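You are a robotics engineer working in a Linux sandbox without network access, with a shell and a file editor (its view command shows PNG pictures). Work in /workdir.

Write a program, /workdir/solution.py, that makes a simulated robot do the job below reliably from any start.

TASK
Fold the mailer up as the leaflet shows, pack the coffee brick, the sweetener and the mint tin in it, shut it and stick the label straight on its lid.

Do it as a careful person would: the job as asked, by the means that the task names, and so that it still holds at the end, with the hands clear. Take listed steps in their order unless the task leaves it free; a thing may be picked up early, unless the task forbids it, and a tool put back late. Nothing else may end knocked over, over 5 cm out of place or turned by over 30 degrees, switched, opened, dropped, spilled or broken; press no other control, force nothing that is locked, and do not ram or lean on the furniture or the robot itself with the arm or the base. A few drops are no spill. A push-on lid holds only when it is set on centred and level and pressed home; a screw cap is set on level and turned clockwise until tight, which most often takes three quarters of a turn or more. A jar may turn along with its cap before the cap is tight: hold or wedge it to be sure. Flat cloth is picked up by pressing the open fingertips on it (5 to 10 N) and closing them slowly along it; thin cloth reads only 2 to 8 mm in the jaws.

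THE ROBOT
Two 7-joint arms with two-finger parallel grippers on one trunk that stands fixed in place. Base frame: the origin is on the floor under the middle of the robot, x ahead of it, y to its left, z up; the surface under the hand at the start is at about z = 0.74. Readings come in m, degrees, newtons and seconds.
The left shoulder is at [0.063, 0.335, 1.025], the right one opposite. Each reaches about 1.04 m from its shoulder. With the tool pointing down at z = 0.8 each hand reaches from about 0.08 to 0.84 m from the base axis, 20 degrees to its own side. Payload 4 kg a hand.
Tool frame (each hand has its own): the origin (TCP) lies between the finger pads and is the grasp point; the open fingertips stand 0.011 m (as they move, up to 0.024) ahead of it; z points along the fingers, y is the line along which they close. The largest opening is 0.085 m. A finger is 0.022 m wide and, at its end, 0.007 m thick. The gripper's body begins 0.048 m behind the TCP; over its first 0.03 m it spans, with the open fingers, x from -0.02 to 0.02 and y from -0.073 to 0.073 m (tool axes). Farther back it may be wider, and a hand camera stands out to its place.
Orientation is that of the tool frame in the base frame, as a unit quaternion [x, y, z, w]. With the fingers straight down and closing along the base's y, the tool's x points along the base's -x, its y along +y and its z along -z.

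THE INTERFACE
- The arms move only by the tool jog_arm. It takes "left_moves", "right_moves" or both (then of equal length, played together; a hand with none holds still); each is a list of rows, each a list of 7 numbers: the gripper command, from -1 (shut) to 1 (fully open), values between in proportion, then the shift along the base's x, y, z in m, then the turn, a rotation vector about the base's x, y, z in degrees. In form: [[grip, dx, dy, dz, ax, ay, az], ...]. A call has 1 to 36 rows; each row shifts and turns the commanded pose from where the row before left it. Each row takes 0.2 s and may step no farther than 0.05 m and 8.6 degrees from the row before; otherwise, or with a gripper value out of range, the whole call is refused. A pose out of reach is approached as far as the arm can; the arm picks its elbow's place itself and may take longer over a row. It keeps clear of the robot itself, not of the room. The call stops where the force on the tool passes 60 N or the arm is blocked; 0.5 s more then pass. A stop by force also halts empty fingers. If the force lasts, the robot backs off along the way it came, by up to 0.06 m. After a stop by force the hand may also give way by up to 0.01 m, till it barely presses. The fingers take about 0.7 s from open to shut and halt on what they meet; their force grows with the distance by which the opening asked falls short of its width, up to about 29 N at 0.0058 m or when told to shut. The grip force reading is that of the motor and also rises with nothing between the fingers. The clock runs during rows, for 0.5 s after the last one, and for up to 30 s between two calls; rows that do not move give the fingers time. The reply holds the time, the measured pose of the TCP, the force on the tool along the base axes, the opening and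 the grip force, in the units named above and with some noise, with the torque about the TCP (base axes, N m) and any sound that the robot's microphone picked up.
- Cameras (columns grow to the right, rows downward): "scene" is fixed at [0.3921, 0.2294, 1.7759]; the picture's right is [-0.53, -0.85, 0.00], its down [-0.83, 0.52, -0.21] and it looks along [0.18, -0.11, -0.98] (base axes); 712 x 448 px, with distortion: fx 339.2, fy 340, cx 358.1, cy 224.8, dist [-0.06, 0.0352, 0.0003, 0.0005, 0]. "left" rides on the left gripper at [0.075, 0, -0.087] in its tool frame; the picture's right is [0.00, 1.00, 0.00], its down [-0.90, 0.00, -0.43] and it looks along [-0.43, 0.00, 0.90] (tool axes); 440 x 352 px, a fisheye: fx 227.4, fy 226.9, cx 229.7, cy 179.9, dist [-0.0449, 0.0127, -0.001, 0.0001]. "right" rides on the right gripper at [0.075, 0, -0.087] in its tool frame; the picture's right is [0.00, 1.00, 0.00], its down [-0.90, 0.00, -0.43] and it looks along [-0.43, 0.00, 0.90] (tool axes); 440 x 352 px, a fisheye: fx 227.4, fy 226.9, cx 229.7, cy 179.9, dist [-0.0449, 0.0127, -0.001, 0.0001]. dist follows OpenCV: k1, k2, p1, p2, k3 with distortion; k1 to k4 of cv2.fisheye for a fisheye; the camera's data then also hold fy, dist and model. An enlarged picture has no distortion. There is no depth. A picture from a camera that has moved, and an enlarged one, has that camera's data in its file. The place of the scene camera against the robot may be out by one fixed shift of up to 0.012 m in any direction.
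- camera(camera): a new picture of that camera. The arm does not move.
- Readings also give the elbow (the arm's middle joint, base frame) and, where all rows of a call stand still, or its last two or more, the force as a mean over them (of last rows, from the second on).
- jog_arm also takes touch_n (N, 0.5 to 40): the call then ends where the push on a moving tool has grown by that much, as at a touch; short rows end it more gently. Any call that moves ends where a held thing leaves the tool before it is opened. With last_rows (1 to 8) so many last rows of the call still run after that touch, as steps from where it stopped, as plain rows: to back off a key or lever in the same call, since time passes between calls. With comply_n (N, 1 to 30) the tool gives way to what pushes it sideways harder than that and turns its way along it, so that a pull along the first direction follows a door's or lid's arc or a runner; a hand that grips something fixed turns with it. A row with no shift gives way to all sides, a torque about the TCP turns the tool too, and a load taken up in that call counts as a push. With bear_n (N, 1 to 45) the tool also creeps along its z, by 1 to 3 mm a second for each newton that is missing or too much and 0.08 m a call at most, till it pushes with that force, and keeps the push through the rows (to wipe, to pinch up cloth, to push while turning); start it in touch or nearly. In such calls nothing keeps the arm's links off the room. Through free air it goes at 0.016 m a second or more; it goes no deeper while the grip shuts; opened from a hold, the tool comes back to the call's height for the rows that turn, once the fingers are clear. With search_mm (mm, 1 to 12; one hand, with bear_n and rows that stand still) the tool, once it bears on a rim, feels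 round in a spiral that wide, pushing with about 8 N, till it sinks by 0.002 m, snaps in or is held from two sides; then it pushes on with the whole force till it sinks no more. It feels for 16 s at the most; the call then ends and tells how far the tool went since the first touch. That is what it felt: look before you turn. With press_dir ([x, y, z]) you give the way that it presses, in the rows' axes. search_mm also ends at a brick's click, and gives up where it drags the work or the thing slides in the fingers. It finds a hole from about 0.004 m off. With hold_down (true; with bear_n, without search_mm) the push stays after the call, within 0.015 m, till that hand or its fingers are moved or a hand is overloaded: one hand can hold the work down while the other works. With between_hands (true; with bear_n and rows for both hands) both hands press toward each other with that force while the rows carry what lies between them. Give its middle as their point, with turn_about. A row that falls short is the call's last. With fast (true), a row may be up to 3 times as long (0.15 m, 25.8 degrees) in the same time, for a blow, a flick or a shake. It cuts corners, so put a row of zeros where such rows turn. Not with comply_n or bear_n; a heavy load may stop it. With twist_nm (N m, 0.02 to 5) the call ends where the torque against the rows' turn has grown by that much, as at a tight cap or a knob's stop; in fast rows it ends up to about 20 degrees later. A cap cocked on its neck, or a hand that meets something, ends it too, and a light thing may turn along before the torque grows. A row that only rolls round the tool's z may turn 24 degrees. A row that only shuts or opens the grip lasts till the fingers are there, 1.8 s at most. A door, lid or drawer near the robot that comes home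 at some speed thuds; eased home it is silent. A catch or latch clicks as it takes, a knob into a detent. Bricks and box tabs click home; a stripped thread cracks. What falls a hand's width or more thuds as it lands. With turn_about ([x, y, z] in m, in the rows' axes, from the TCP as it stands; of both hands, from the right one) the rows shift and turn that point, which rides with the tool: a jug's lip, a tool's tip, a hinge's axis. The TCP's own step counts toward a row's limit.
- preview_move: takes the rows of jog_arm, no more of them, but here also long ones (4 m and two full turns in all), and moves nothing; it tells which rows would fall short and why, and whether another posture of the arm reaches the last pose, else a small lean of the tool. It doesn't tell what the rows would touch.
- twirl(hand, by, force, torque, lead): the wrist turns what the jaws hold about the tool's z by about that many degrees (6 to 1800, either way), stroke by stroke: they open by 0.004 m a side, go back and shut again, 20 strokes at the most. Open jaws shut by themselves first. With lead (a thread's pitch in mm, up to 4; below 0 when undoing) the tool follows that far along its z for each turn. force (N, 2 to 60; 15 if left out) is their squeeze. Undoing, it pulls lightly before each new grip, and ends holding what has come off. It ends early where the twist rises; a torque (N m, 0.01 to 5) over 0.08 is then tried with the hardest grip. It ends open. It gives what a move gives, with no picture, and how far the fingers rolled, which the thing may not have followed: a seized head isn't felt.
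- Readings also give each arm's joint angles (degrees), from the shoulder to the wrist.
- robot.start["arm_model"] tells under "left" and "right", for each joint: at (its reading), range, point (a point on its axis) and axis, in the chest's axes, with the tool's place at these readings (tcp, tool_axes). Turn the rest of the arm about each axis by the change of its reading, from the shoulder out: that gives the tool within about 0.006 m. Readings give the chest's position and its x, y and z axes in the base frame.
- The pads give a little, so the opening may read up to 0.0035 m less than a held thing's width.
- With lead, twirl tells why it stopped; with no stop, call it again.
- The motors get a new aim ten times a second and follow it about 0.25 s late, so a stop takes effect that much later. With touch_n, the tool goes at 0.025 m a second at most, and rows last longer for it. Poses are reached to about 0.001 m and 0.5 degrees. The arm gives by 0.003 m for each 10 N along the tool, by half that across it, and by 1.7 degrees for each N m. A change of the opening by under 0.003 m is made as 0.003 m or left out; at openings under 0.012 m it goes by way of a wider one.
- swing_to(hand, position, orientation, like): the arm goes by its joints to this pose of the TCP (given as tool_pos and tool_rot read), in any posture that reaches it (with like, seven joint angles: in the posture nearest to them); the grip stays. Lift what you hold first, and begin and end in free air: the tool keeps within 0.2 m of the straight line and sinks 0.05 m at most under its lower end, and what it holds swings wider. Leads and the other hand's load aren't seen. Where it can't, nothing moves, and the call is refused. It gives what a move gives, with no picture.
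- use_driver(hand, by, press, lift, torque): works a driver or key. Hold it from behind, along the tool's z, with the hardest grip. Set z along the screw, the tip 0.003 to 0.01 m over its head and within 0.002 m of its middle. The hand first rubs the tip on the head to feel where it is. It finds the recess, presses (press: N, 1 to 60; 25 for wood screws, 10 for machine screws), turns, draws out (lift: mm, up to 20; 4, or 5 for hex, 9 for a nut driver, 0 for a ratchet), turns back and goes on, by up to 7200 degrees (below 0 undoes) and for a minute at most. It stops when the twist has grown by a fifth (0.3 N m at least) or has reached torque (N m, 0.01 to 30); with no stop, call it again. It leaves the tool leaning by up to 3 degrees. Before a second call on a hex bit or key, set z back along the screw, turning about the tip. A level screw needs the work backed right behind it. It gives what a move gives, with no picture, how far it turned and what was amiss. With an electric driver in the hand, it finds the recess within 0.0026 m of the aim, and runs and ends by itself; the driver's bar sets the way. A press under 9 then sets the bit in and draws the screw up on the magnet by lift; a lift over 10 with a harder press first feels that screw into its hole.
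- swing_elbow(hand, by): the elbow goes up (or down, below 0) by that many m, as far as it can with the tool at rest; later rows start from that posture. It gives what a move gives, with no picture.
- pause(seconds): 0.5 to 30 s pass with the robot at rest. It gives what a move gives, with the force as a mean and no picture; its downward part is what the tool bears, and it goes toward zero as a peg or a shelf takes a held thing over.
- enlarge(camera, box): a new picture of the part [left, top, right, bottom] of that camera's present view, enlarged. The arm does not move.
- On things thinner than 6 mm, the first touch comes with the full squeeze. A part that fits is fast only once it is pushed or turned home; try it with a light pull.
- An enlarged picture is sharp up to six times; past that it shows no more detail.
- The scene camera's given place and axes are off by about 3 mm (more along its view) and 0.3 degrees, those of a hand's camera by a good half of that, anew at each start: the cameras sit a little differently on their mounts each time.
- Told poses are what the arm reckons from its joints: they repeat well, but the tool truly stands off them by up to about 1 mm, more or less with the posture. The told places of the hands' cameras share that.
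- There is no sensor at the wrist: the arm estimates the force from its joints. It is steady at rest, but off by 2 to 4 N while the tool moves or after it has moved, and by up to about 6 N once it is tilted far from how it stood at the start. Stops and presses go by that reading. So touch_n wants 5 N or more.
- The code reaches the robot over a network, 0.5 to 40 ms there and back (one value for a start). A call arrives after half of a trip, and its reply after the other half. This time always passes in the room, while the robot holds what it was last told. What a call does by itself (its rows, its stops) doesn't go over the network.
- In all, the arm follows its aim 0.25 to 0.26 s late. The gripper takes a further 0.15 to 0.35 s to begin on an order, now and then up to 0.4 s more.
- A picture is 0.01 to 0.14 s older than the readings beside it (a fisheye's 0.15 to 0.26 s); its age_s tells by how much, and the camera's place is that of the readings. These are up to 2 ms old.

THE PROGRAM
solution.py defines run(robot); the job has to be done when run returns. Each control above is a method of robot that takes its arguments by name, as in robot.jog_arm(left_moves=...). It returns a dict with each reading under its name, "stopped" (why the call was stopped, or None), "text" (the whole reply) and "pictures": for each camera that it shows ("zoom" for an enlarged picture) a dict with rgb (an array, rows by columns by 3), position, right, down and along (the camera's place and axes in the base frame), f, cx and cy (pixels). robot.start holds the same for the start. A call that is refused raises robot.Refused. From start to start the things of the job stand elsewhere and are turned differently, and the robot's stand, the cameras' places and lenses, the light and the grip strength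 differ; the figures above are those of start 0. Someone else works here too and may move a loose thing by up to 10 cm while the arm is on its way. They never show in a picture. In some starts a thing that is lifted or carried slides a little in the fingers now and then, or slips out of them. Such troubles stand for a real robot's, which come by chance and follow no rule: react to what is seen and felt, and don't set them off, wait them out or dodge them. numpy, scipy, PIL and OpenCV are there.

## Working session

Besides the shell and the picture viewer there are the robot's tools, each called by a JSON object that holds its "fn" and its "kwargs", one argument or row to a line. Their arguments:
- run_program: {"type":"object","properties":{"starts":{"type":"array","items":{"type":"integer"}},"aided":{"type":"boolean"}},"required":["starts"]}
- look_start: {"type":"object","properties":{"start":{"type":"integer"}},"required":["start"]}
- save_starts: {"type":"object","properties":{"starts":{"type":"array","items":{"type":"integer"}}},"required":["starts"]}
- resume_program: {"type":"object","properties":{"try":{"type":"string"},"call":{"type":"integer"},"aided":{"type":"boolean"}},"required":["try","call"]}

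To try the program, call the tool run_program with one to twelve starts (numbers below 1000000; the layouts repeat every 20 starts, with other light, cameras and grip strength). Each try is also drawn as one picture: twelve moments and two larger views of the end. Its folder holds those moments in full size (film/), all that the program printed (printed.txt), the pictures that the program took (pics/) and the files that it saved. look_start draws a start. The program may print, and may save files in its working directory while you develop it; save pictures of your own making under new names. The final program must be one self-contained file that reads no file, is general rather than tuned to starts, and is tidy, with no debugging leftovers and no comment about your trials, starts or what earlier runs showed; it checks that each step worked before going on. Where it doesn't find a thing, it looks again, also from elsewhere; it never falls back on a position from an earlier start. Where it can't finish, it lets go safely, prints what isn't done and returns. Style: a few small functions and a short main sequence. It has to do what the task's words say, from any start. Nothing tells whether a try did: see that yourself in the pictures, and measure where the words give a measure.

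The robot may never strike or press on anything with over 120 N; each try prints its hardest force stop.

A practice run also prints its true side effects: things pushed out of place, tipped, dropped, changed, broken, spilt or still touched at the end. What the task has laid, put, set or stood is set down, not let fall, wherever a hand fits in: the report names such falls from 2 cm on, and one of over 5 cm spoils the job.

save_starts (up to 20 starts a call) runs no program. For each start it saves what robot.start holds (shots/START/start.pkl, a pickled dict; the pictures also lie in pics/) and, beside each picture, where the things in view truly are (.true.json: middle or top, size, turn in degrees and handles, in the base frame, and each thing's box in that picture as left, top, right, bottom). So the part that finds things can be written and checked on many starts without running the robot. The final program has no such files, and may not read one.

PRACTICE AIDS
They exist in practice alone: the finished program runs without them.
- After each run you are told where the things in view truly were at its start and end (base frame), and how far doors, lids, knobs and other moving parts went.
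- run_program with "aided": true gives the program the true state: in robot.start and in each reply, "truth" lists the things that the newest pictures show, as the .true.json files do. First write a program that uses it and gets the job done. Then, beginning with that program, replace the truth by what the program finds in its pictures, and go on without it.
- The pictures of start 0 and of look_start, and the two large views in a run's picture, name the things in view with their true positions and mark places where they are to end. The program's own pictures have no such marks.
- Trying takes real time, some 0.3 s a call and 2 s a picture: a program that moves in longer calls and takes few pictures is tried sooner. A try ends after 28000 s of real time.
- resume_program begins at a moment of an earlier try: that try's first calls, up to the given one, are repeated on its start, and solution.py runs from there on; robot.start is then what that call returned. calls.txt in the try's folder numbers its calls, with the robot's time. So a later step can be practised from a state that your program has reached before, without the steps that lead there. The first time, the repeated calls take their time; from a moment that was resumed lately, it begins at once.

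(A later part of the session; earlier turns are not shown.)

```bash
cd /workdir; sed -n '/== 19/,/== 23/p' runs/098_start101/log.txt | cut -c1-190
```

```text
== 19 pack coffee brick #173 t=397
    . #174 t=402 l 280,-42,149 e-0,-2,-1 F-2,0,0 o80.0 j-40,30,-59,111,-149,-56,56 | r 421,-73,269 e-0,0,-1 F3,0,-3 o0.0 j3,6,13,103,-1,71,-80
    . #176 t=405 l 340,-70,270 e1,0,0 F-2,-0,1 o80.0 j-38,8,-33,102,-176,-71,94
   swing #177 t=417 -34,8,-28,102,4,72,-86
    . #178 t=418 l 281,-41,150 e1,-1,0 F0,-2,1 o80.0 j-20,20,-28,111,12,51,-104
  look22 #181 t=418 473,38,-89 mailer: 473,38,-89 q=1.43 
  good coffee brick 444,429 coffee brick: 444,429,143
  good sweetener 728,342 sweetener: 728,342,16
  good mint tin 742,262 mint tin: 742,262,2
    . #184 t=426 l 392,-21,130 e1,0,0 F-0,-1,1 o80.0 j-79,39,-71,121,34,35,29
  good coffee brick 450,432 coffee brick: 450,432,145
    . #187 t=433 l 394,-16,48 e1,-1,0 F-0,-0,-0 o48.0 j-48,33,-22,126,-30,16,93
    . #188 t=435 l 265,0,48 e-0,0,0 F1,-1,1 o48.0 j-8,29,-18,135,-66,-12,61
    . #189 t=438 l -34,2,52 e0,-0,0 F1,-1,2 o48.0 j28,42,-31,106,-113,-41,75
    . #190 t=439 l -33,1,25 e1,-1,0 F-0,-1,3 o48.0 j29,45,-29,107,-109,-39,70
    . #191 t=441 l -33,2,10 e1,0,0 F-1,-0,2 o48.0 j30,47,-27,108,-106,-37,68
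    . #192 t=443 l -32,-33,115 e1,-0,0 F-2,0,0 o54.0 j27,34,-36,108,-122,-47,80
    . #193 t=447 l 25,-48,115 e0,0,0 F-2,-0,-0 o70.0 j17,34,-29,99,-160,-52,35
    . #195 t=450 l 344,-66,270 e1,0,0 F-1,-0,0 o70.0 j-33,8,-28,102,-176,-71,94
   swing #196 t=463 -30,7,-24,102,3,71,-85
    . #197 t=465 l 24,-49,115 e-1,-1,-0 F0,-1,0 o70.0 j17,34,-30,99,20,53,-146
  look23 #200 t=465 471,38,-89 mailer: 471,38,-89 q=1.21 
  sight #200 coffee brick -24,0
== 20 pack sweetener #200 t=465
    . #201 t=468 l 280,-41,150 e-0,-1,-0 F-2,-0,-0 o80.0 j-23,20,-32,112,14,51,-107 | r 416,-80,269 e-0,0,-1 F1,-1,-1 o0.0 j3,6,13,103,-1,71,-80
  look24 #204 t=468 473,37,-89 mailer: 473,37,-89 q=1.43 
  good sweetener 728,342 sweetener: 728,342,16
  good mint tin 742,262 mint tin: 742,262,2
    . #207 t=473 l 299,262,129 e0,-1,-1 F-1,-2,-1 o80.0 j-18,48,-38,78,49,49,-51
  good sweetener 730,347 sweetener: 730,347,16
    . #210 t=479 l 303,263,48 e0,-1,-0 F-0,-2,1 o45.2 j-2,49,-6,83,23,30,-36
    . #211 t=482 l 265,-1,48 e0,-1,-0 F1,-0,1 o45.2 j16,28,12,136,28,-6,-36
    . #212 t=484 l 32,1,51 e-0,-1,-1 F-1,-1,1 o45.2 j56,35,19,117,17,14,-59
    . #213 t=485 l 32,1,25 e-0,-1,-0 F-0,-1,1 o45.2 j56,39,20,117,17,10,-60
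    . #214 t=487 l 11,1,10 e-0,-1,-0 F-1,-1,1 o45.2 j58,42,20,115,15,10,-61
    . #215 t=490 l 12,-34,114 e1,-1,-1 F-0,-1,0 o51.6 j64,26,21,115,16,26,-61
    . #216 t=493 l 26,-49,115 e1,-1,0 F-2,-0,-0 o70.4 j57,32,30,101,-20,53,-110
  look25 #220 t=494 471,38,-89 mailer: 471,38,-89 q=1.04 
  sight #220 sweetener 8,0
== 21 pack mint tin #220 t=494
    . #221 t=497 l 282,-42,150 e2,-2,-0 F-2,-2,0 o80.4 j22,18,25,114,-10,50,-83 | r 416,-79,269 e-1,0,-1 F1,1,-2 o0.0 j3,6,13,103,-1,71,-80
  look26 #224 t=497 473,38,-88 mailer: 473,38,-88 q=1.50 
  good mint tin 742,262 mint tin: 742,262,2
    . #227 t=501 l 216,276,130 e-1,0,-0 F-1,-2,0 o80.4 j24,56,23,51,2,69,-74
  good mint tin 745,262 mint tin: 745,262,-6
    . #230 t=507 l 216,278,48 e-1,-0,-0 F0,-2,1 o50.4 j21,61,14,55,11,60,-81
    . #231 t=510 l 265,1,48 e-0,1,-0 F-1,0,0 o50.4 j36,40,24,108,9,42,-115
    . #232 t=513 l 66,3,81 e1,7,29 F13,-3,58 o50.4 j48,44,18,85,1,64,-124
   STOP #233 stopped in row 2 (left hand): the force on the tool passed its limit at 70 N (the readings are from after the 
    . #234 t=520 l 217,277,7 e0,-1,-1 F-0,-1,1 o85.3 j22,64,16,56,9,56,-82
  BLOCKED stopped in row 2 (left hand): the force on the tool passed its limit at 70 N (the readings are from after the stop); the commanded pose is now the mea l 217,277,7 e0,-1,-1 F-0,-1,1
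    . #235 t=524 l 217,277,288 e1,-2,-2 F-1,-2,1 o85.3 j18,54,14,24,9,96,-70
    . #236 t=525 r 415,-84,290 e-0,-0,0 F1,-0,-3 o0.0 j3,5,13,100,-1,75,-80
    . #237 t=527 l 344,-66,269 e0,-2,-1 F-0,-1,1 o85.3 j8,6,18,103,-2,71,-79
   swing #238 t=530 -30,8,-24,101,4,72,-85
    . #239 t=531 r 416,-83,270 e-0,1,-0 F2,0,-0 o0.0 j3,6,13,103,-1,71,-80
   swing #240 t=533 -32,8,-26,102,4,72,-85
  look27 #244 t=533 402,-91,-78 mailer: 402,-91,-78 q=0.50 
== 21 pack mint tin #244 t=533
    . #245 t=536 l 279,-40,149 e-1,-0,-1 F1,0,0 o80.4 j5,11,-32,125,8,46,-144 | r 283,-61,270 e0,0,-0 F2,1,-1 o0.0 j-32,8,-26,101,4,72,-86
  look28 #248 t=536 401,-92,-77 mailer: 401,-92,-77 q=0.79 
    . #249 t=539 l 24,-48,114 e-1,0,-1 F-0,0,2 o70.4 j49,36,-9,90,6,55,-163
  look29 #252 t=539 398,-91,-78 mailer: 398,-91,-78 q=0.79 
  sight #252 mint tin inf,0
  good mint tin 742,262 mint tin: 742,262,3
    . #255 t=544 l 274,408,129 e-1,-1,-1 F-0,-2,1 o80.4 j12,54,-8,55,29,68,-84
  good mint tin 742,261 mint tin: 742,261,95
    . #257 t=550 l 273,409,48 e-1,0,-0 F0,-2,-0 o50.8 j13,59,-6,59,31,59,-88
    . #258 t=553 l 265,-0,48 e-0,-0,0 F-2,-1,-0 o50.8 j43,36,1,112,16,51,-156
    . #259 t=556 l 64,-3,59 e-1,1,7 F3,-4,15 o50.8 j54,52,-0,73,10,75,-161
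   STOP #260 stopped in row 3 (left hand): the held thing left the tool; the commanded pose is now the measured one
    . #261 t=559 l 64,-3,28 e-1,1,3 F-1,-2,7 o50.8 j53,55,-2,73,10,73,-161
    . #262 t=561 l 47,-5,13 e-0,-1,3 F1,-3,11 o62.8 j54,58,-1,69,10,73,-161
    . #263 t=564 l 47,-39,114 e1,-0,-1 F1,-2,-1 o69.2 j58,48,-1,68,8,84,-162
    . #264 t=565 l 26,-49,114 e1,-1,-1 F0,-0,1 o69.2 j51,35,-6,90,4,55,-160
  look30 #268 t=565 448,-70,-105 mailer: 448,-70,-105 q=1.25 
  sight #268 mint tin 34,-96
== 22 place_for_lid  #268 t=565
    . #269 t=569 l 423,-164,269 e1,-1,-1 F-2,-1,-0 o69.2 j2,6,12,103,-1,71,-80 | r 45,-67,140 e-0,1,-0 F2,-0,-1 o60.0 j14,24,-31,109,16,51,-158
  look31 #272 t=569 450,-70,-105 mailer: 450,-70,-105 q=1.54 
    . #273 t=573 r 45,-67,35 e-0,0,0 F1,0,-1 o2.7 j26,34,-15,115,16,32,-157
    . #274 t=577 r 45,-66,130 e0,1,0 F-0,1,-2 o60.0 j25,36,-22,89,15,58,-142
== 23 fold_flap  #274 t=577
```

```bash
cd /workdir; sed -n '/== 2 crease_front_wall  #72/,/look12/p' runs/098_start104/log.txt | cut -c1-200; echo; sed -n '/== 2 crease_front_wall/,/== 3/p' runs/098_start109/log.txt | cut -c1-200; cat dev/show.py dev/lk.py
```

```text
== 2 crease_front_wall  #72 t=143
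    . #73 t=146 l 24,-152,109 e-1,-0,-1 F-1,0,-1 o0.0 j52,21,9,118,-5,41,-41 | r 31,46,114 e1,1,-0 F-1,-1,2 o0.0 j21,40,6,94,-51,53,-75
  look10 #76 t=146 464,45,-90 mailer: 464,45,-90 q=1.28 
    . #77 t=148 r 1,45,13 e1,0,-1 F-2,-1,1 o0.0 j22,52,1,93,-58,42,-66
    . #78 t=150 r 0,45,9 e-1,2,16 F4,-6,27 o0.0 j21,53,0,94,-60,41,-64
    . #79 t=150 r 1,45,9 e-4,8,19 F-2,2,28 o0.0 j20,52,-1,95,-61,40,-61
    . #80 t=153 l 24,-151,-2 e-1,-10,-1 F-3,-13,1 o0.0 j48,36,4,122,-8,22,-36
    . #81 t=157 l 24,-103,34 e-1,28,-0 F-0,1,-2 o0.0 j45,33,6,115,-7,31,-34
    . #82 t=158 l 24,-128,34 e-0,1,0 F-1,1,-1 o0.0 j47,32,6,119,-7,29,-36
    . #83 t=160 l 25,-151,-1 e0,-10,-0 F-3,-14,3 o0.0 j48,36,4,122,-8,22,-36
    . #84 t=165 l 25,-83,47 e0,40,1 F-1,-2,-1 o0.0 j43,33,6,112,-6,35,-33
    . #85 t=166 l 25,-79,49 e0,-1,-1 F-0,0,-0 o0.0 j42,33,6,111,-6,35,-33
    . #87 t=176 l 50,-129,139 e0,1,-1 F-0,-1,-0 o0.0 j46,18,7,115,-3,47,-37
  look11 #90 t=176 466,45,-90 mailer: 466,45,-90 q=1.21 
  sees False nan nan nan 1.0 | 1.0 0.9 0.8 0.8 | 0.8 0.9 0.7 nan |
  FAILED
    . #91 t=179 l 49,-131,291 e0,0,1 F-1,1,-1 o0.0 j46,7,6,97,-1,75,-39
    . #92 t=183 r 6,37,291 e1,0,1 F-2,-1,0 o0.0 j26,28,9,79,-42,71,-97
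    . #93 t=186 l 333,-67,271 e-1,1,1 F-0,-0,0 o0.0 j19,6,31,103,-3,72,-77
   swing #94 t=190 -32,8,-26,102,4,72,-86
    . #95 t=193 r 425,-61,271 e-1,1,1 F-1,-1,0 o0.0 j12,6,23,103,-2,72,-78
   swing #96 t=197 -29,7,-23,102,3,71,-85
  look12 #99 t=197 462,42,-90 mailer: 462,42,-90 q=1.73 

== 2 crease_front_wall  #42 t=80
    . #43 t=83 l 24,-152,111 e-1,0,1 F1,1,-1 o0.0 j72,31,8,99,-6,51,-61 | r 30,45,115 e0,0,0 F-2,3,2 o0.0 j0,32,2,112,-47,53,-56
  look7 #46 t=83 396,-114,-90 mailer: 396,-114,-90 q=0.61 
    . #47 t=85 r -1,44,14 e-1,-1,-0 F-2,2,2 o0.0 j0,46,-4,114,-58,39,-44
    . #48 t=87 r -1,44,9 e-2,1,16 F0,-0,38 o0.0 j-1,47,-5,115,-59,38,-41
    . #49 t=88 r -1,44,9 e-3,4,14 F-4,5,32 o0.0 j-1,46,-6,115,-60,38,-40
    . #50 t=90 l 24,-146,0 e-1,-5,1 F-0,-7,0 o0.0 j69,43,6,103,-8,35,-58
    . #51 t=94 l 26,-135,34 e1,-4,-0 F3,-13,0 o0.0 j68,40,6,101,-7,41,-57
    . #52 t=95 l 24,-151,35 e-1,9,1 F-0,0,-0 o0.0 j70,38,7,103,-7,39,-60
    . #53 t=97 l 25,-143,-1 e-0,-3,0 F1,-3,0 o0.0 j69,43,6,103,-7,34,-58
    . #54 t=102 l 25,-116,46 e-0,7,0 F-1,-6,2 o0.0 j66,39,6,99,-6,43,-56
    . #55 t=103 l 25,-77,50 e0,1,0 F-1,-3,1 o0.0 j62,40,6,95,-6,45,-53
    . #57 t=114 l 50,-128,139 e-0,2,-1 F1,1,0 o0.0 j67,27,7,99,-4,54,-58
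  look8 #60 t=114 398,-114,-91 mailer: 398,-114,-91 q=0.76 
  sees True nan nan 0.1 0.0 | 0.0 0.0 -0.1 -0.2 | 1.1 1.1 1.2 nan |
== 3 place_for_flap  #60 t=114
# show.py RUN/lookNN ... : the pictures of looks, 300 px high
import sys,pickle,numpy as np
from PIL import Image
rows=[]
for a in sys.argv[1:]:
    d=pickle.load(open(f'/workdir/runs/{a}.pkl','rb'))
    ims=[Image.fromarray(np.asarray(p['rgb'],np.uint8)) for p in d['pics']]
    rows.append(np.hstack([np.asarray(im.resize((int(im.width*320/im.height),320))) for im in ims]))
w=min(r.shape[1] for r in rows)
Image.fromarray(np.vstack([r[:,:w] for r in rows])).save('/tmp/a.png')
# lk.py run/lookNN ... : overlay of edge samples (green found, red not) on the pictures of a look
import sys,pickle
for f in ('a_base','b_vision'): exec(open(f'/workdir/src/{f}.py').read())
from PIL import Image
def load(a):
    L=pickle.load(open(f'/workdir/runs/{a}.pkl','rb')); P=[Picture(d) for d in L['pics']]; P[0].correct(*[Frame(*c) for c in L['corr']]); return L,P
if __name__=='__main__':
  rows=[]
  for a in sys.argv[1:]:
    L,P=load(a); box=Frame(*L['box']); ims=[]
    for p in P:
        im=np.array(p.data['rgb']).astype(np.uint8).copy(); k=440/im.shape[0]; im=cv2.resize(im,None,fx=k,fy=k)
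        pt,n=silhouette(p,box,L['edges']); o=edge_offsets(p,'card',box.to_base(pt),n@box.axes.T,7); u,v=p.pixels(box.to_base(pt))
        for x,y,e in zip(u,v,o):
            if np.isfinite(x): cv2.circle(im,(int((x+.5)*k),int((y+.5)*k)),1,(0,255,0) if np.isfinite(e) else (255,0,0),-1)
        ims.append(im[:440]); 
    r=np.hstack(ims); rows.append(np.pad(r,((0,0),(0,max(0,1700-r.shape[1])),(0,0)))[:,:1700])
  Image.fromarray(np.vstack(rows)).save('/tmp/a.png')
```

```bash
cd /workdir; python3 dev/show.py 098_start104/look10 098_start104/look11 098_start104/look12
```

```text
(no output)
```

View /tmp/a.png

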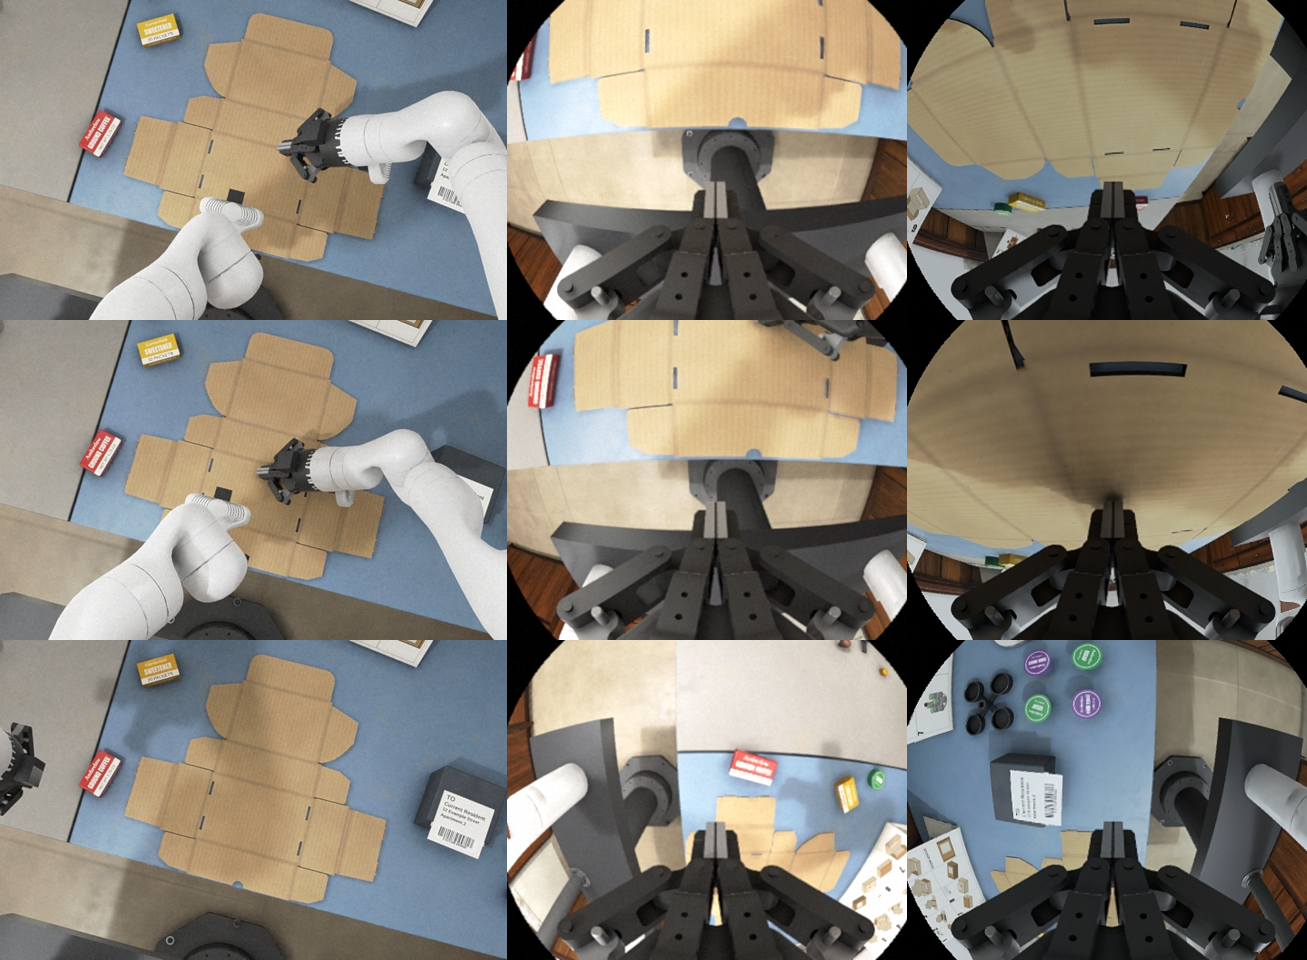

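```bash
cd /workdir; python3 dev/lk.py 098_start101/look25 098_start101/look27 098_start101/look29 098_start101/look30
```

```text
(no output)
```

View /tmp/a.png

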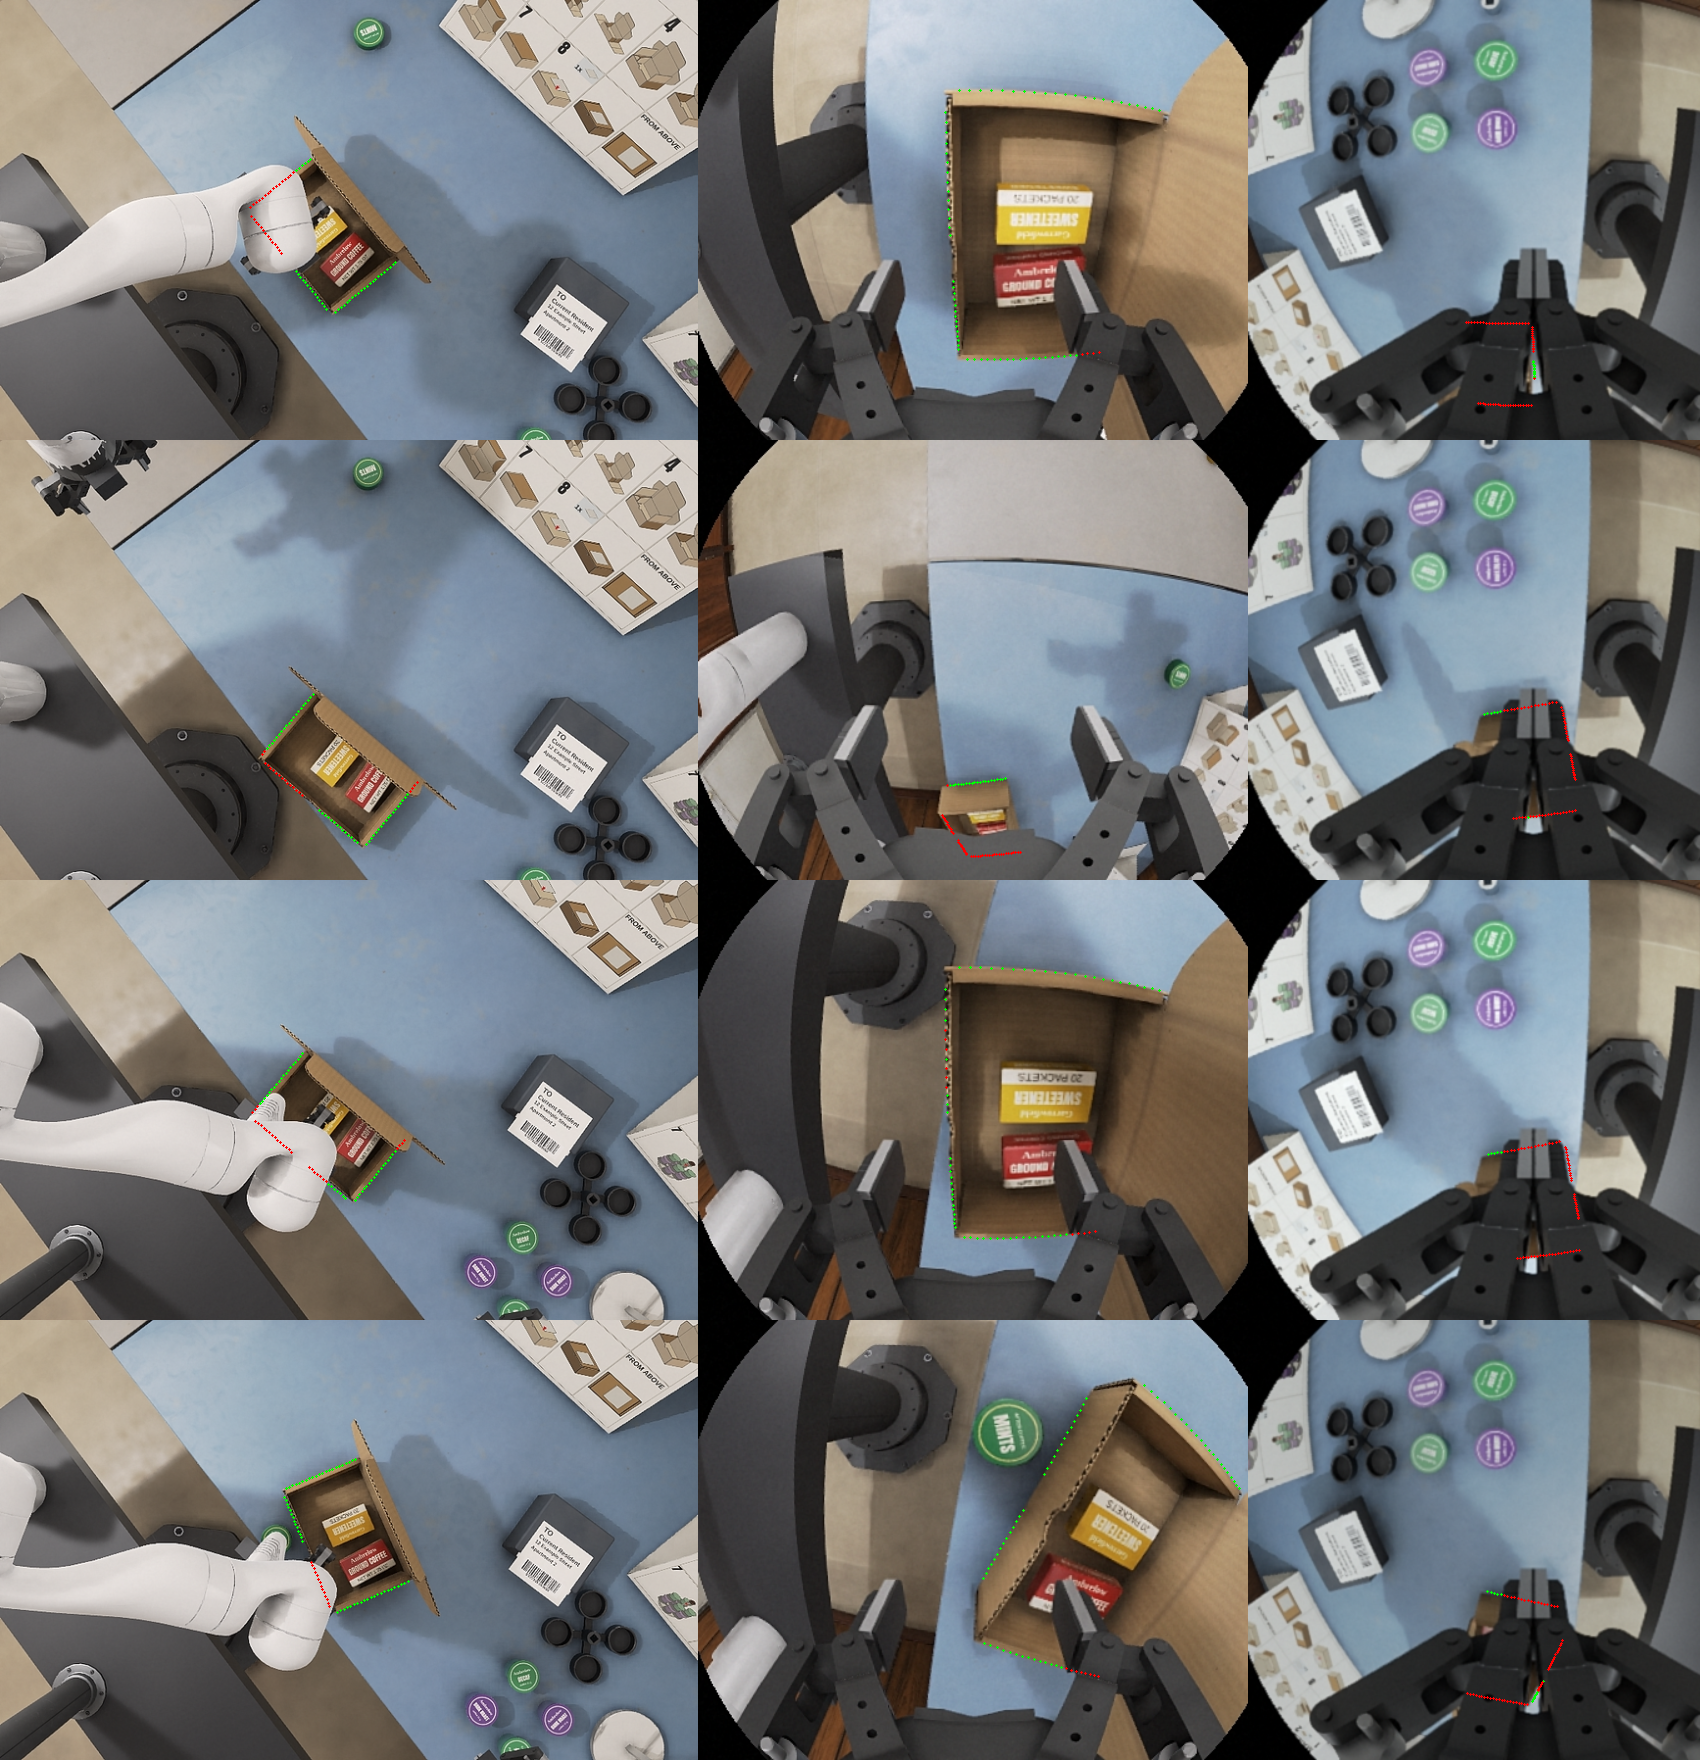

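```bash
cd /workdir; ls runs/098_start101/film; sed -n '224,262p' runs/098_start101/calls.txt | cut -c1-150; ls runs/098_start101/pics | sed -n '/22[0-9]_/p;/25[0-9]_/p' | grep png | tr '\n' ' '
```

```text
00_0s.png
01_27s.png
02_73s.png
03_103s.png
04_152s.png
05_197s.png
06_286s.png
07_364s.png
08_468s.png
09_534s.png
10_677s.png
11_721s.png
224 497.2 s camera
225 497.3 s camera
226 497.4 s camera
227 501.3 s jog_arm
228 502.4 s swing_elbow
229 502.7 s camera
230 507.1 s jog_arm
231 510.4 s jog_arm
232 512.9 s jog_arm
233 513.8 s jog_arm
234 519.6 s jog_arm
235 523.7 s jog_arm
236 524.6 s jog_arm
237 527.3 s jog_arm
238 530.0 s swing_to
239 530.9 s jog_arm
240 533.4 s swing_to
241 533.6 s enlarge
242 533.7 s camera
243 533.8 s camera
244 533.9 s camera
245 536.1 s jog_arm
246 536.4 s enlarge
247 536.4 s camera
248 536.5 s camera
249 539.2 s jog_arm
250 539.5 s enlarge
251 539.6 s camera
252 539.6 s camera
253 539.7 s camera
254 539.8 s camera
255 544.5 s jog_arm
256 544.7 s camera
257 549.7 s jog_arm
258 553.0 s jog_arm
259 555.6 s jog_arm
260 558.2 s jog_arm
261 558.9 s jog_arm
262 560.6 s jog_arm
254_zoom.png 255_left.png 256_right.png 258_zoom.png 259_left.png 
```

```bash
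cd /workdir; ls runs/098_start101/pics/*.png | sed 's/.*\///' | tr '\n' ' ' | tail -c 900; echo; cat mont.py
```

```text
.png 219_left.png 233_zoom.png 234_left.png 235_right.png 237_zoom.png 238_left.png 239_right.png 240_scene.png 241_left.png 244_left.png 254_zoom.png 255_left.png 256_right.png 258_zoom.png 259_left.png 260_right.png 261_scene.png 262_left.png 265_left.png 278_zoom.png 279_left.png 280_right.png 281_scene.png 283_zoom.png 284_left.png 285_right.png 287_zoom.png 288_left.png 289_right.png 290_scene.png 291_left.png 293_left.png 302_zoom.png 303_left.png 304_right.png 305_scene.png 307_zoom.png 308_left.png 309_right.png 314_zoom.png 315_left.png 316_right.png 322_zoom.png 323_left.png 324_right.png 330_zoom.png 331_left.png 332_right.png 337_zoom.png 338_left.png 339_right.png 346_zoom.png 347_left.png 348_right.png 355_zoom.png 356_left.png 357_right.png 359_zoom.png 360_right.png 364_zoom.png 365_right.png 371_zoom.png 372_left.png 373_right.png 381_zoom.png 382_left.png 383_right.png 
import sys
from PIL import Image, ImageDraw
import os
def mont(files,out,cols=2,w=712,label=True):
    ims=[Image.open(f).convert('RGB') for f in files]
    ims=[im.resize((w,int(im.size[1]*w/im.size[0])),Image.LANCZOS) for im in ims]
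    h=max(im.size[1] for im in ims)
    W=Image.new('RGB',(w*cols,h*((len(ims)+cols-1)//cols)))
    for j,im in enumerate(ims):
        if label:
            d=ImageDraw.Draw(im); t=os.path.basename(files[j])[:-4]
            d.rectangle([0,0,7*len(t),12],fill=(0,0,0)); d.text((2,0),t,fill=(255,255,0))
        W.paste(im,((j%cols)*w,(j//cols)*h))
    W.save(out)
if __name__=='__main__':
    mont(sys.argv[3:],'/tmp/a.png',int(sys.argv[1]),int(sys.argv[2]))
```

```bash
cd /workdir; P=runs/098_start101/pics; python3 mont.py 3 500 $P/261_scene.png $P/262_left.png $P/265_left.png $P/290_scene.png $P/291_left.png $P/293_left.png
```

```text
(no output)
```

View /tmp/a.png

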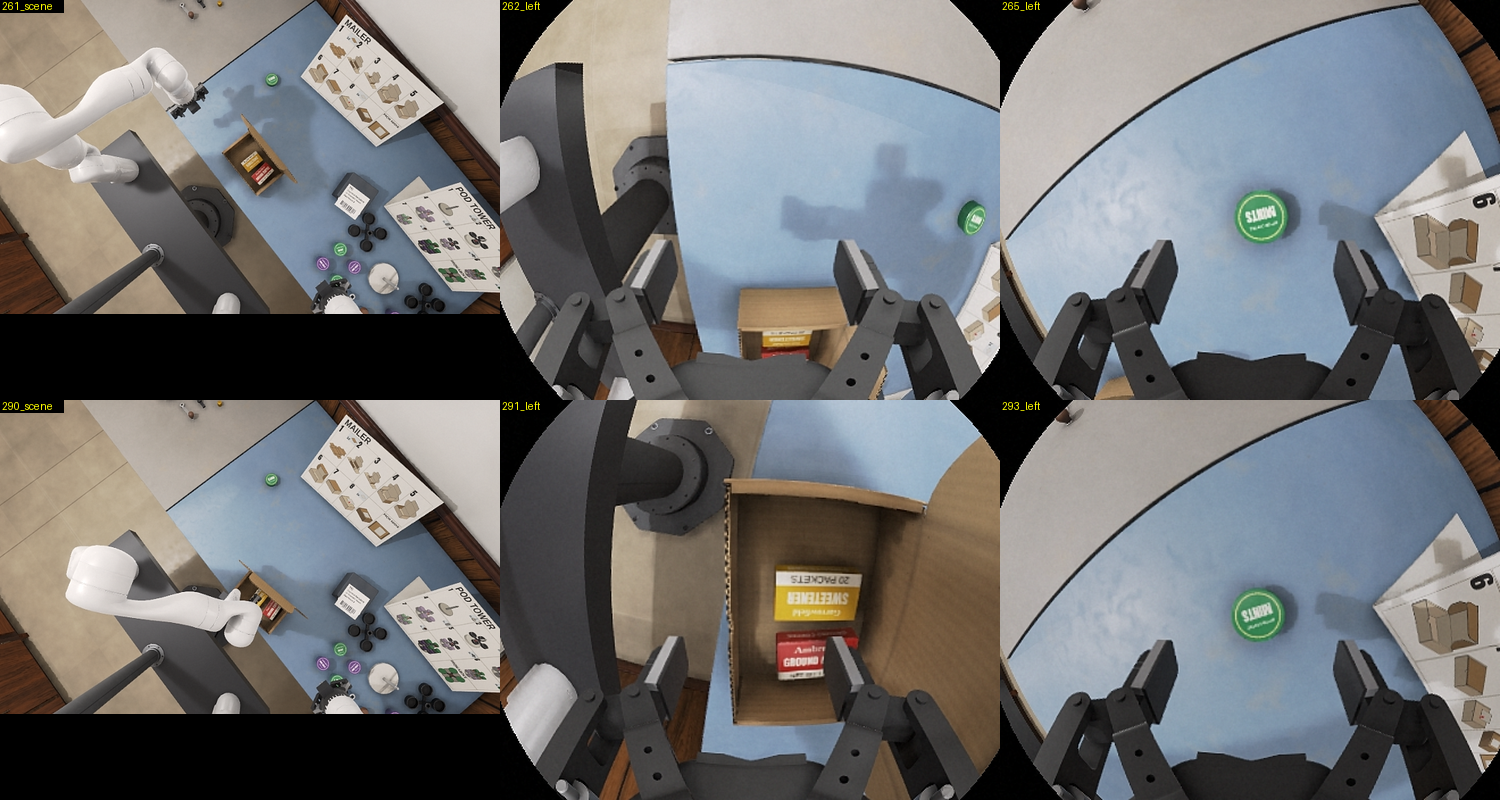

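```bash
cd /workdir; for r in 100 102 103 105 106 107 108 109 110 111; do echo $r; sed -n '/== 21/,/== 22/p' runs/098_start$r/log.txt | grep -v "swing\|  good\|==" | grep "look\|sight\|o5[01]\.\|FAILED\|STOP" | cut -c1-120 | sed 's/mailer: [-0-9,]*//; s/    \. //' | head -14; done
```

```text
100
  look26 #214 t=447 491,-44,-88  q=1.54 
#219 t=456 l 306,357,47 e-1,-1,-1 F1,1,0 o51.2 j6,62,2,52,1,44,-8
#220 t=459 l 264,-1,48 e-1,-1,0 F-1,-0,1 o51.2 j54,48,41,99,-11,51,-105
#221 t=463 l 64,-5,51 e-1,-1,-1 F-0,-1,1 o51.2 j63,59,39,69,-16,74,-122
#222 t=464 l 65,-5,24 e-0,-1,-1 F1,1,1 o51.2 j63,61,38,70,-16,72,-122
#223 t=466 l 45,-5,10 e-2,-1,0 F0,0,2 o51.2 j63,63,37,66,-17,73,-124
  look27 #229 t=471 486,-44,-88  q=1.04 
  sight #229 mint tin 48,-4
102
  look26 #212 t=440 510,-137,-89  q=1.50 
#217 t=448 l 360,104,48 e-1,0,0 F-0,-1,-2 o50.8 j15,47,8,80,-7,53,-97
#218 t=449 l 265,0,48 e0,0,-0 F-0,-1,-1 o50.8 j30,40,9,96,-8,45,-109
#219 t=452 l 64,-4,51 e-1,-0,-1 F0,-1,2 o50.8 j47,52,10,69,-9,60,-128
#220 t=453 l 65,-4,25 e-0,-0,0 F-0,-0,-1 o50.8 j47,54,10,70,-9,57,-127
#221 t=455 l 46,-4,10 e-1,-0,0 F-1,-1,0 o50.8 j48,57,10,67,-10,57,-128
  look27 #226 t=459 512,-137,-89  q=1.64 
  sight #226 mint tin 48,-4
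103
  look26 #214 t=472 474,42,-88  q=1.61 
#219 t=481 l 248,217,48 e1,-1,0 F1,0,-2 o51.1 j6,55,7,62,-6,63,-91
#220 t=483 l 267,-1,49 e2,-1,1 F1,0,-1 o51.1 j8,33,7,112,-7,35,-88
#221 t=486 l 66,-5,52 e1,-1,0 F1,-1,1 o51.1 j33,37,8,101,-7,42,-114
#222 t=488 l 67,-5,26 e2,-1,1 F0,-0,2 o51.1 j33,40,7,102,-8,38,-113
#223 t=490 l 48,-5,11 e1,-1,1 F1,0,2 o51.1 j34,42,6,101,-7,37,-116
  look27 #228 t=493 474,41,-88  q=0.79 
  sight #228 mint tin 48,-4
105
  look26 #214 t=475 474,6,-88  q=1.32 
#219 t=483 l 231,215,47 e-0,0,-1 F-0,1,-2 o51.2 j14,56,13,61,-12,64,-93
#220 t=485 l 265,0,48 e-0,0,-0 F-1,-1,-0 o51.2 j17,33,13,112,-12,36,-88
#221 t=488 l 65,-4,51 e0,0,-1 F-2,1,-2 o51.2 j41,40,13,97,-12,45,-113
#222 t=489 l 65,-3,24 e0,1,-1 F-1,0,0 o51.2 j40,42,13,98,-13,41,-113
#223 t=491 l 47,-4,9 e-0,0,-1 F-1,-0,1 o51.2 j42,45,13,96,-14,40,-114
  look27 #228 t=495 475,7,-88  q=1.64 
  sight #228 mint tin 48,-8
106
  look33 #271 t=548 500,11,-91  q=1.43 
#276 t=558 l 344,336,47 e-0,-1,-1 F1,-0,-2 o51.3 j1,62,1,51,7,46,-19
#277 t=561 l 265,-1,49 e0,-1,1 F1,1,0 o51.3 j43,45,34,100,-3,47,-104
#278 t=563 l 66,-4,51 e1,0,-1 F0,0,-0 o51.3 j57,54,32,77,-8,67,-120
#279 t=564 l 65,-5,24 e0,-1,-1 F0,-0,0 o51.3 j57,56,31,78,-9,64,-120
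#280 t=566 l 47,-4,9 e0,-0,-1 F0,-2,1 o51.3 j58,58,31,75,-10,64,-121
  look34 #286 t=571 498,11,-90  q=1.07 
  sight #286 mint tin 48,-4
107
  look25 #212 t=482 474,-15,-89  q=1.64 
#217 t=490 l 311,-166,48 e-0,-1,0 F-1,-3,0 o50.7 j44,30,20,130,11,36,-141
#218 t=492 l 265,-1,47 e-0,-1,-1 F-0,-3,1 o50.7 j36,40,15,103,14,48,-125
#219 t=494 l 64,-5,52 e-1,-1,-0 F-1,-2,3 o50.7 j50,51,11,77,7,68,-137
#220 t=495 l 65,-5,25 e-0,-1,-0 F1,-3,2 o50.7 j50,53,11,77,7,65,-137
#221 t=497 l 46,-5,10 e-1,-1,-0 F1,-3,-0 o50.7 j51,56,11,74,6,66,-138
  look26 #226 t=501 471,-14,-88  q=1.89 
  sight #226 mint tin 44,-4
108
  look26 #219 t=478 473,-93,-89  q=1.50 
  FAILED
  look27 #233 t=497 473,-93,-89  q=1.46 
  look28 #237 t=500 473,-93,-89  q=1.50 
  look29 #252 t=522 472,-89,-89  q=1.82 
  sight #252 mint tin 48,0
109
  look30 #252 t=513 474,-118,-90  q=1.43 
#258 t=522 l 345,186,48 e-1,-1,0 F-0,-2,-1 o51.2 j13,53,7,67,-7,60,-95
#259 t=525 l 265,0,48 e-0,0,0 F-1,-0,0 o51.2 j28,36,7,104,-6,40,-108
#260 t=527 l 65,-4,51 e-0,-0,-1 F-0,1,-0 o51.2 j47,47,8,80,-7,53,-128
#261 t=528 l 65,-4,25 e-0,0,-0 F1,-1,0 o51.2 j47,49,8,81,-7,50,-127
#262 t=530 l 46,-4,10 e-1,0,0 F-1,0,2 o51.2 j49,52,8,78,-8,50,-129
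  look31 #267 t=534 473,-119,-89  q=1.79 
  sight #267 mint tin 48,-4
110
  look26 #220 t=474 480,-126,-89  q=1.43 
#225 t=482 l 266,117,47 e0,1,-1 F2,-1,-1 o50.8 j21,48,3,78,-2,54,-109
#226 t=484 l 265,1,48 e0,1,0 F-1,-0,-0 o50.8 j26,37,2,102,-1,41,-114
#227 t=486 l 65,-3,51 e0,1,-1 F0,-1,-1 o50.8 j45,48,3,76,-2,56,-132
#228 t=487 l 66,-3,24 e1,1,-1 F-2,0,-0 o50.8 j45,51,3,78,-3,52,-132
#229 t=489 l 47,-3,10 e0,1,-0 F0,-1,-0 o50.8 j46,53,3,75,-3,52,-133
  look27 #234 t=493 482,-124,-89  q=1.46 
  sight #234 mint tin 48,-4
111
  look29 #257 t=549 472,-117,-89  q=1.04 
#263 t=558 l 266,162,47 e0,-1,-1 F-1,-2,-2 o50.6 j19,52,3,70,-3,59,-107
#264 t=560 l 265,-1,48 e0,-1,0 F1,-2,-1 o50.6 j26,36,3,105,-2,39,-113
#265 t=563 l 65,-5,51 e0,-1,-1 F1,-1,0 o50.6 j45,47,4,80,-4,53,-132
#266 t=564 l 65,-4,24 e-0,-0,-1 F0,-1,2 o50.6 j45,49,4,81,-4,50,-131
#267 t=566 l 47,-4,10 e-0,-0,0 F3,-3,2 o50.6 j46,52,4,78,-4,50,-132
  look30 #272 t=569 473,-116,-88  q=1.04 
  sight #272 mint tin 48,-4
```

```bash
cd /workdir; cat dev/dd.sh; ls dev; wc -l dev/dry*.py; cat dev/dry.py | head -150
```

```text
#!/bin/bash
cd /workdir; export OMP_NUM_THREADS=1 OPENBLAS_NUM_THREADS=1
python3 dev/dry2.py 0 1 2 3 4 5 6 7 8 9 > /tmp/d1 2>&1 &
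python3 dev/dry2.py 10 11 12 13 14 15 16 17 18 19 > /tmp/d2 2>&1; wait
cat /tmp/d1 /tmp/d2 | sed 's/swing:take_label[^ ]*//; s/swing:lay_label[^ ]*//; s/fold_ears/fe/g; s/roll_inner_wall/roll/g; s/place_for_side/pfs/g; s/swing://g; s/fold_wing/fw/g' | paste - - | sed 's/[ \t]\+/ /g' | cut -d' ' -f${1:-1-} | cut -c1-240
arm.py
col.py
dd.sh
drop.py
dry.py
dry2.py
e1.py
e2.py
e3.py
e4.py
e5.py
e6.py
e7.py
e7h.py
e8.py
e8b.py
g1.py
g2.py
g3.py
g4.py
g5.py
g6.py
jl.py
k2.py
kin.py
leaf.py
lib0.py
lib1.py
lk.py
ortho.py
qs.py
s1.py
s2.py
s3.py
show.py
sub.py
v1.py
v2.py
v3.py
v4.py
v5.py
v6.py
  48 dev/dry.py
  74 dev/dry2.py
 122 total
import sys,pickle,json,glob
for f in ('a_base','b_vision','c_arms','d_steps'): exec(open(f'/workdir/src/{f}.py').read())
time.sleep=lambda t:None
def truth(s):
    T={}
    for f in glob.glob(f'/workdir/shots/{s}/pics/*.true.json'):
        j=json.load(open(f))
        for t in (j if isinstance(j,list) else j['things']): T[t['name']]=t
    return T
TF=lambda t:Frame(t['centre'][0]*1000,t['centre'][1]*1000,t['yaw'])
class Fake:
    class Refused(Exception): pass
    def __init__(s,st): s.start=st; s.r={k:v for k,v in st.items() if k not in('pictures',)}; s.r['text']=''; s.r['left_contact_force']=s.r['right_contact_force']=[0,0,32]; s.stat={}; s.step=''; s.t={}
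    def upd(s,h,p,R):
        s.r[h+'_tool_pos']=p.tolist(); s.r[h+'_tool_rot']=Rotation.from_matrix(R).as_quat().tolist()
        hand=s.job.left if h=='left' else s.job.right; pose=pose_of(1000*p-TABLE+TIP*R[:,2],R)
        j=list(s.r[h+'_joint angles']); new=hand.side*hand.roll(pose); j[6]+=wrap(new-j[6]); s.r[h+'_joint angles']=j
        d=np.linalg.norm(hand.wrist(pose)); a=s.stat.setdefault((s.step,h[0]),[1e9,0,0]); a[0]=min(a[0],d); a[1]=max(a[1],d); a[2]=max(a[2],abs(j[6]))
    def jog_arm(s,**k):
        for h in ('left','right'):
            rows=k.get(h+'_moves')
            if not rows: continue
            n=len(rows); assert n<=36
            for r in rows:
                assert np.linalg.norm(r[1:4])<=0.05 and np.linalg.norm(r[4:])<=8.6,(s.step,r)
                s.upd(h,np.array(s.r[h+'_tool_pos'])+r[1:4],turn(r[4:])@Rotation.from_quat(s.r[h+'_tool_rot']).as_matrix())
            o=(r[0]+1)*42.5; s.r[h+'_opening']=max(o,48 if 'pack' in s.step else 2.8)/1000
        s.t[s.step]=s.t.get(s.step,0)+0.5+0.2*n
        return dict(s.r,stopped=None,text='heard: click, click' if k.get('bear_n')==44 else '')
    def swing_to(s,hand,position,orientation,like):
        s.upd(hand,np.array(position),Rotation.from_quat(orientation).as_matrix()); s.t[s.step]=s.t.get(s.step,0)+10; return dict(s.r,stopped=None)
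def look(job,*a): job.stand(); return True
Job.look=Job.glance=look; Job.sees_past=lambda *a:True; Job.picture=lambda *a:None; Job.close_up=lambda *a:None
calibrate=lambda j:None; fit_edges=lambda p,l,e,f:(f,99)
for s in map(int,sys.argv[1:]) if sys.argv[1:] else range(20):
    st=pickle.load(open(f'/workdir/shots/{s}/start.pkl','rb')); T=truth(s); rb=Fake(st); job=rb.job=Job(rb); job.pictures=[type('P',(),dict(sample=lambda s,l,p:1-p[...,2]/86))()]*3
    near,far=table_depth(job.scene); table_depth_=table_depth
    G=dict(globals()); table_depth=lambda p:(near,far); search_label=lambda *a:TF(T['label']); search_card=lambda *a:TF(T['mailer']); find_good=lambda p,n,a:TF(T[n])
    o='%2d'%s
    for pl,step,*a in plan(job):
        rb.step=step.__name__+''.join('.'+getattr(x,'name',x)[0] for x in a); b=job.box
        attempt(job,pl,step,*a)
        if step.__name__.startswith(('slide','place')) and 'label' not in rb.step:
            area=RIGHT_AREA+RIGHT_ROOM if rb.step.endswith('.r') else LEFT_AREA+LEFT_ROOM if rb.step.endswith('.l') else BLANK_AREA if 'lid' not in rb.step else [(-105,105,-70,70)]
            o+=' %.0f,%.0f(c%.0f)'%(job.box.x,job.box.y,crowding(job,job.box,area))
    print(o,'t=%.0f'%sum(rb.t.values()),*['%s/%s:%.0f-%.0f,%.0f'%(*k,*v) for k,v in rb.stat.items() if (v[0]<262 or v[1]>715 or v[2]>160) and k[0]!='survey'])
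    table_depth=table_depth_
print({k:round(v) for k,v in rb.t.items()})
```

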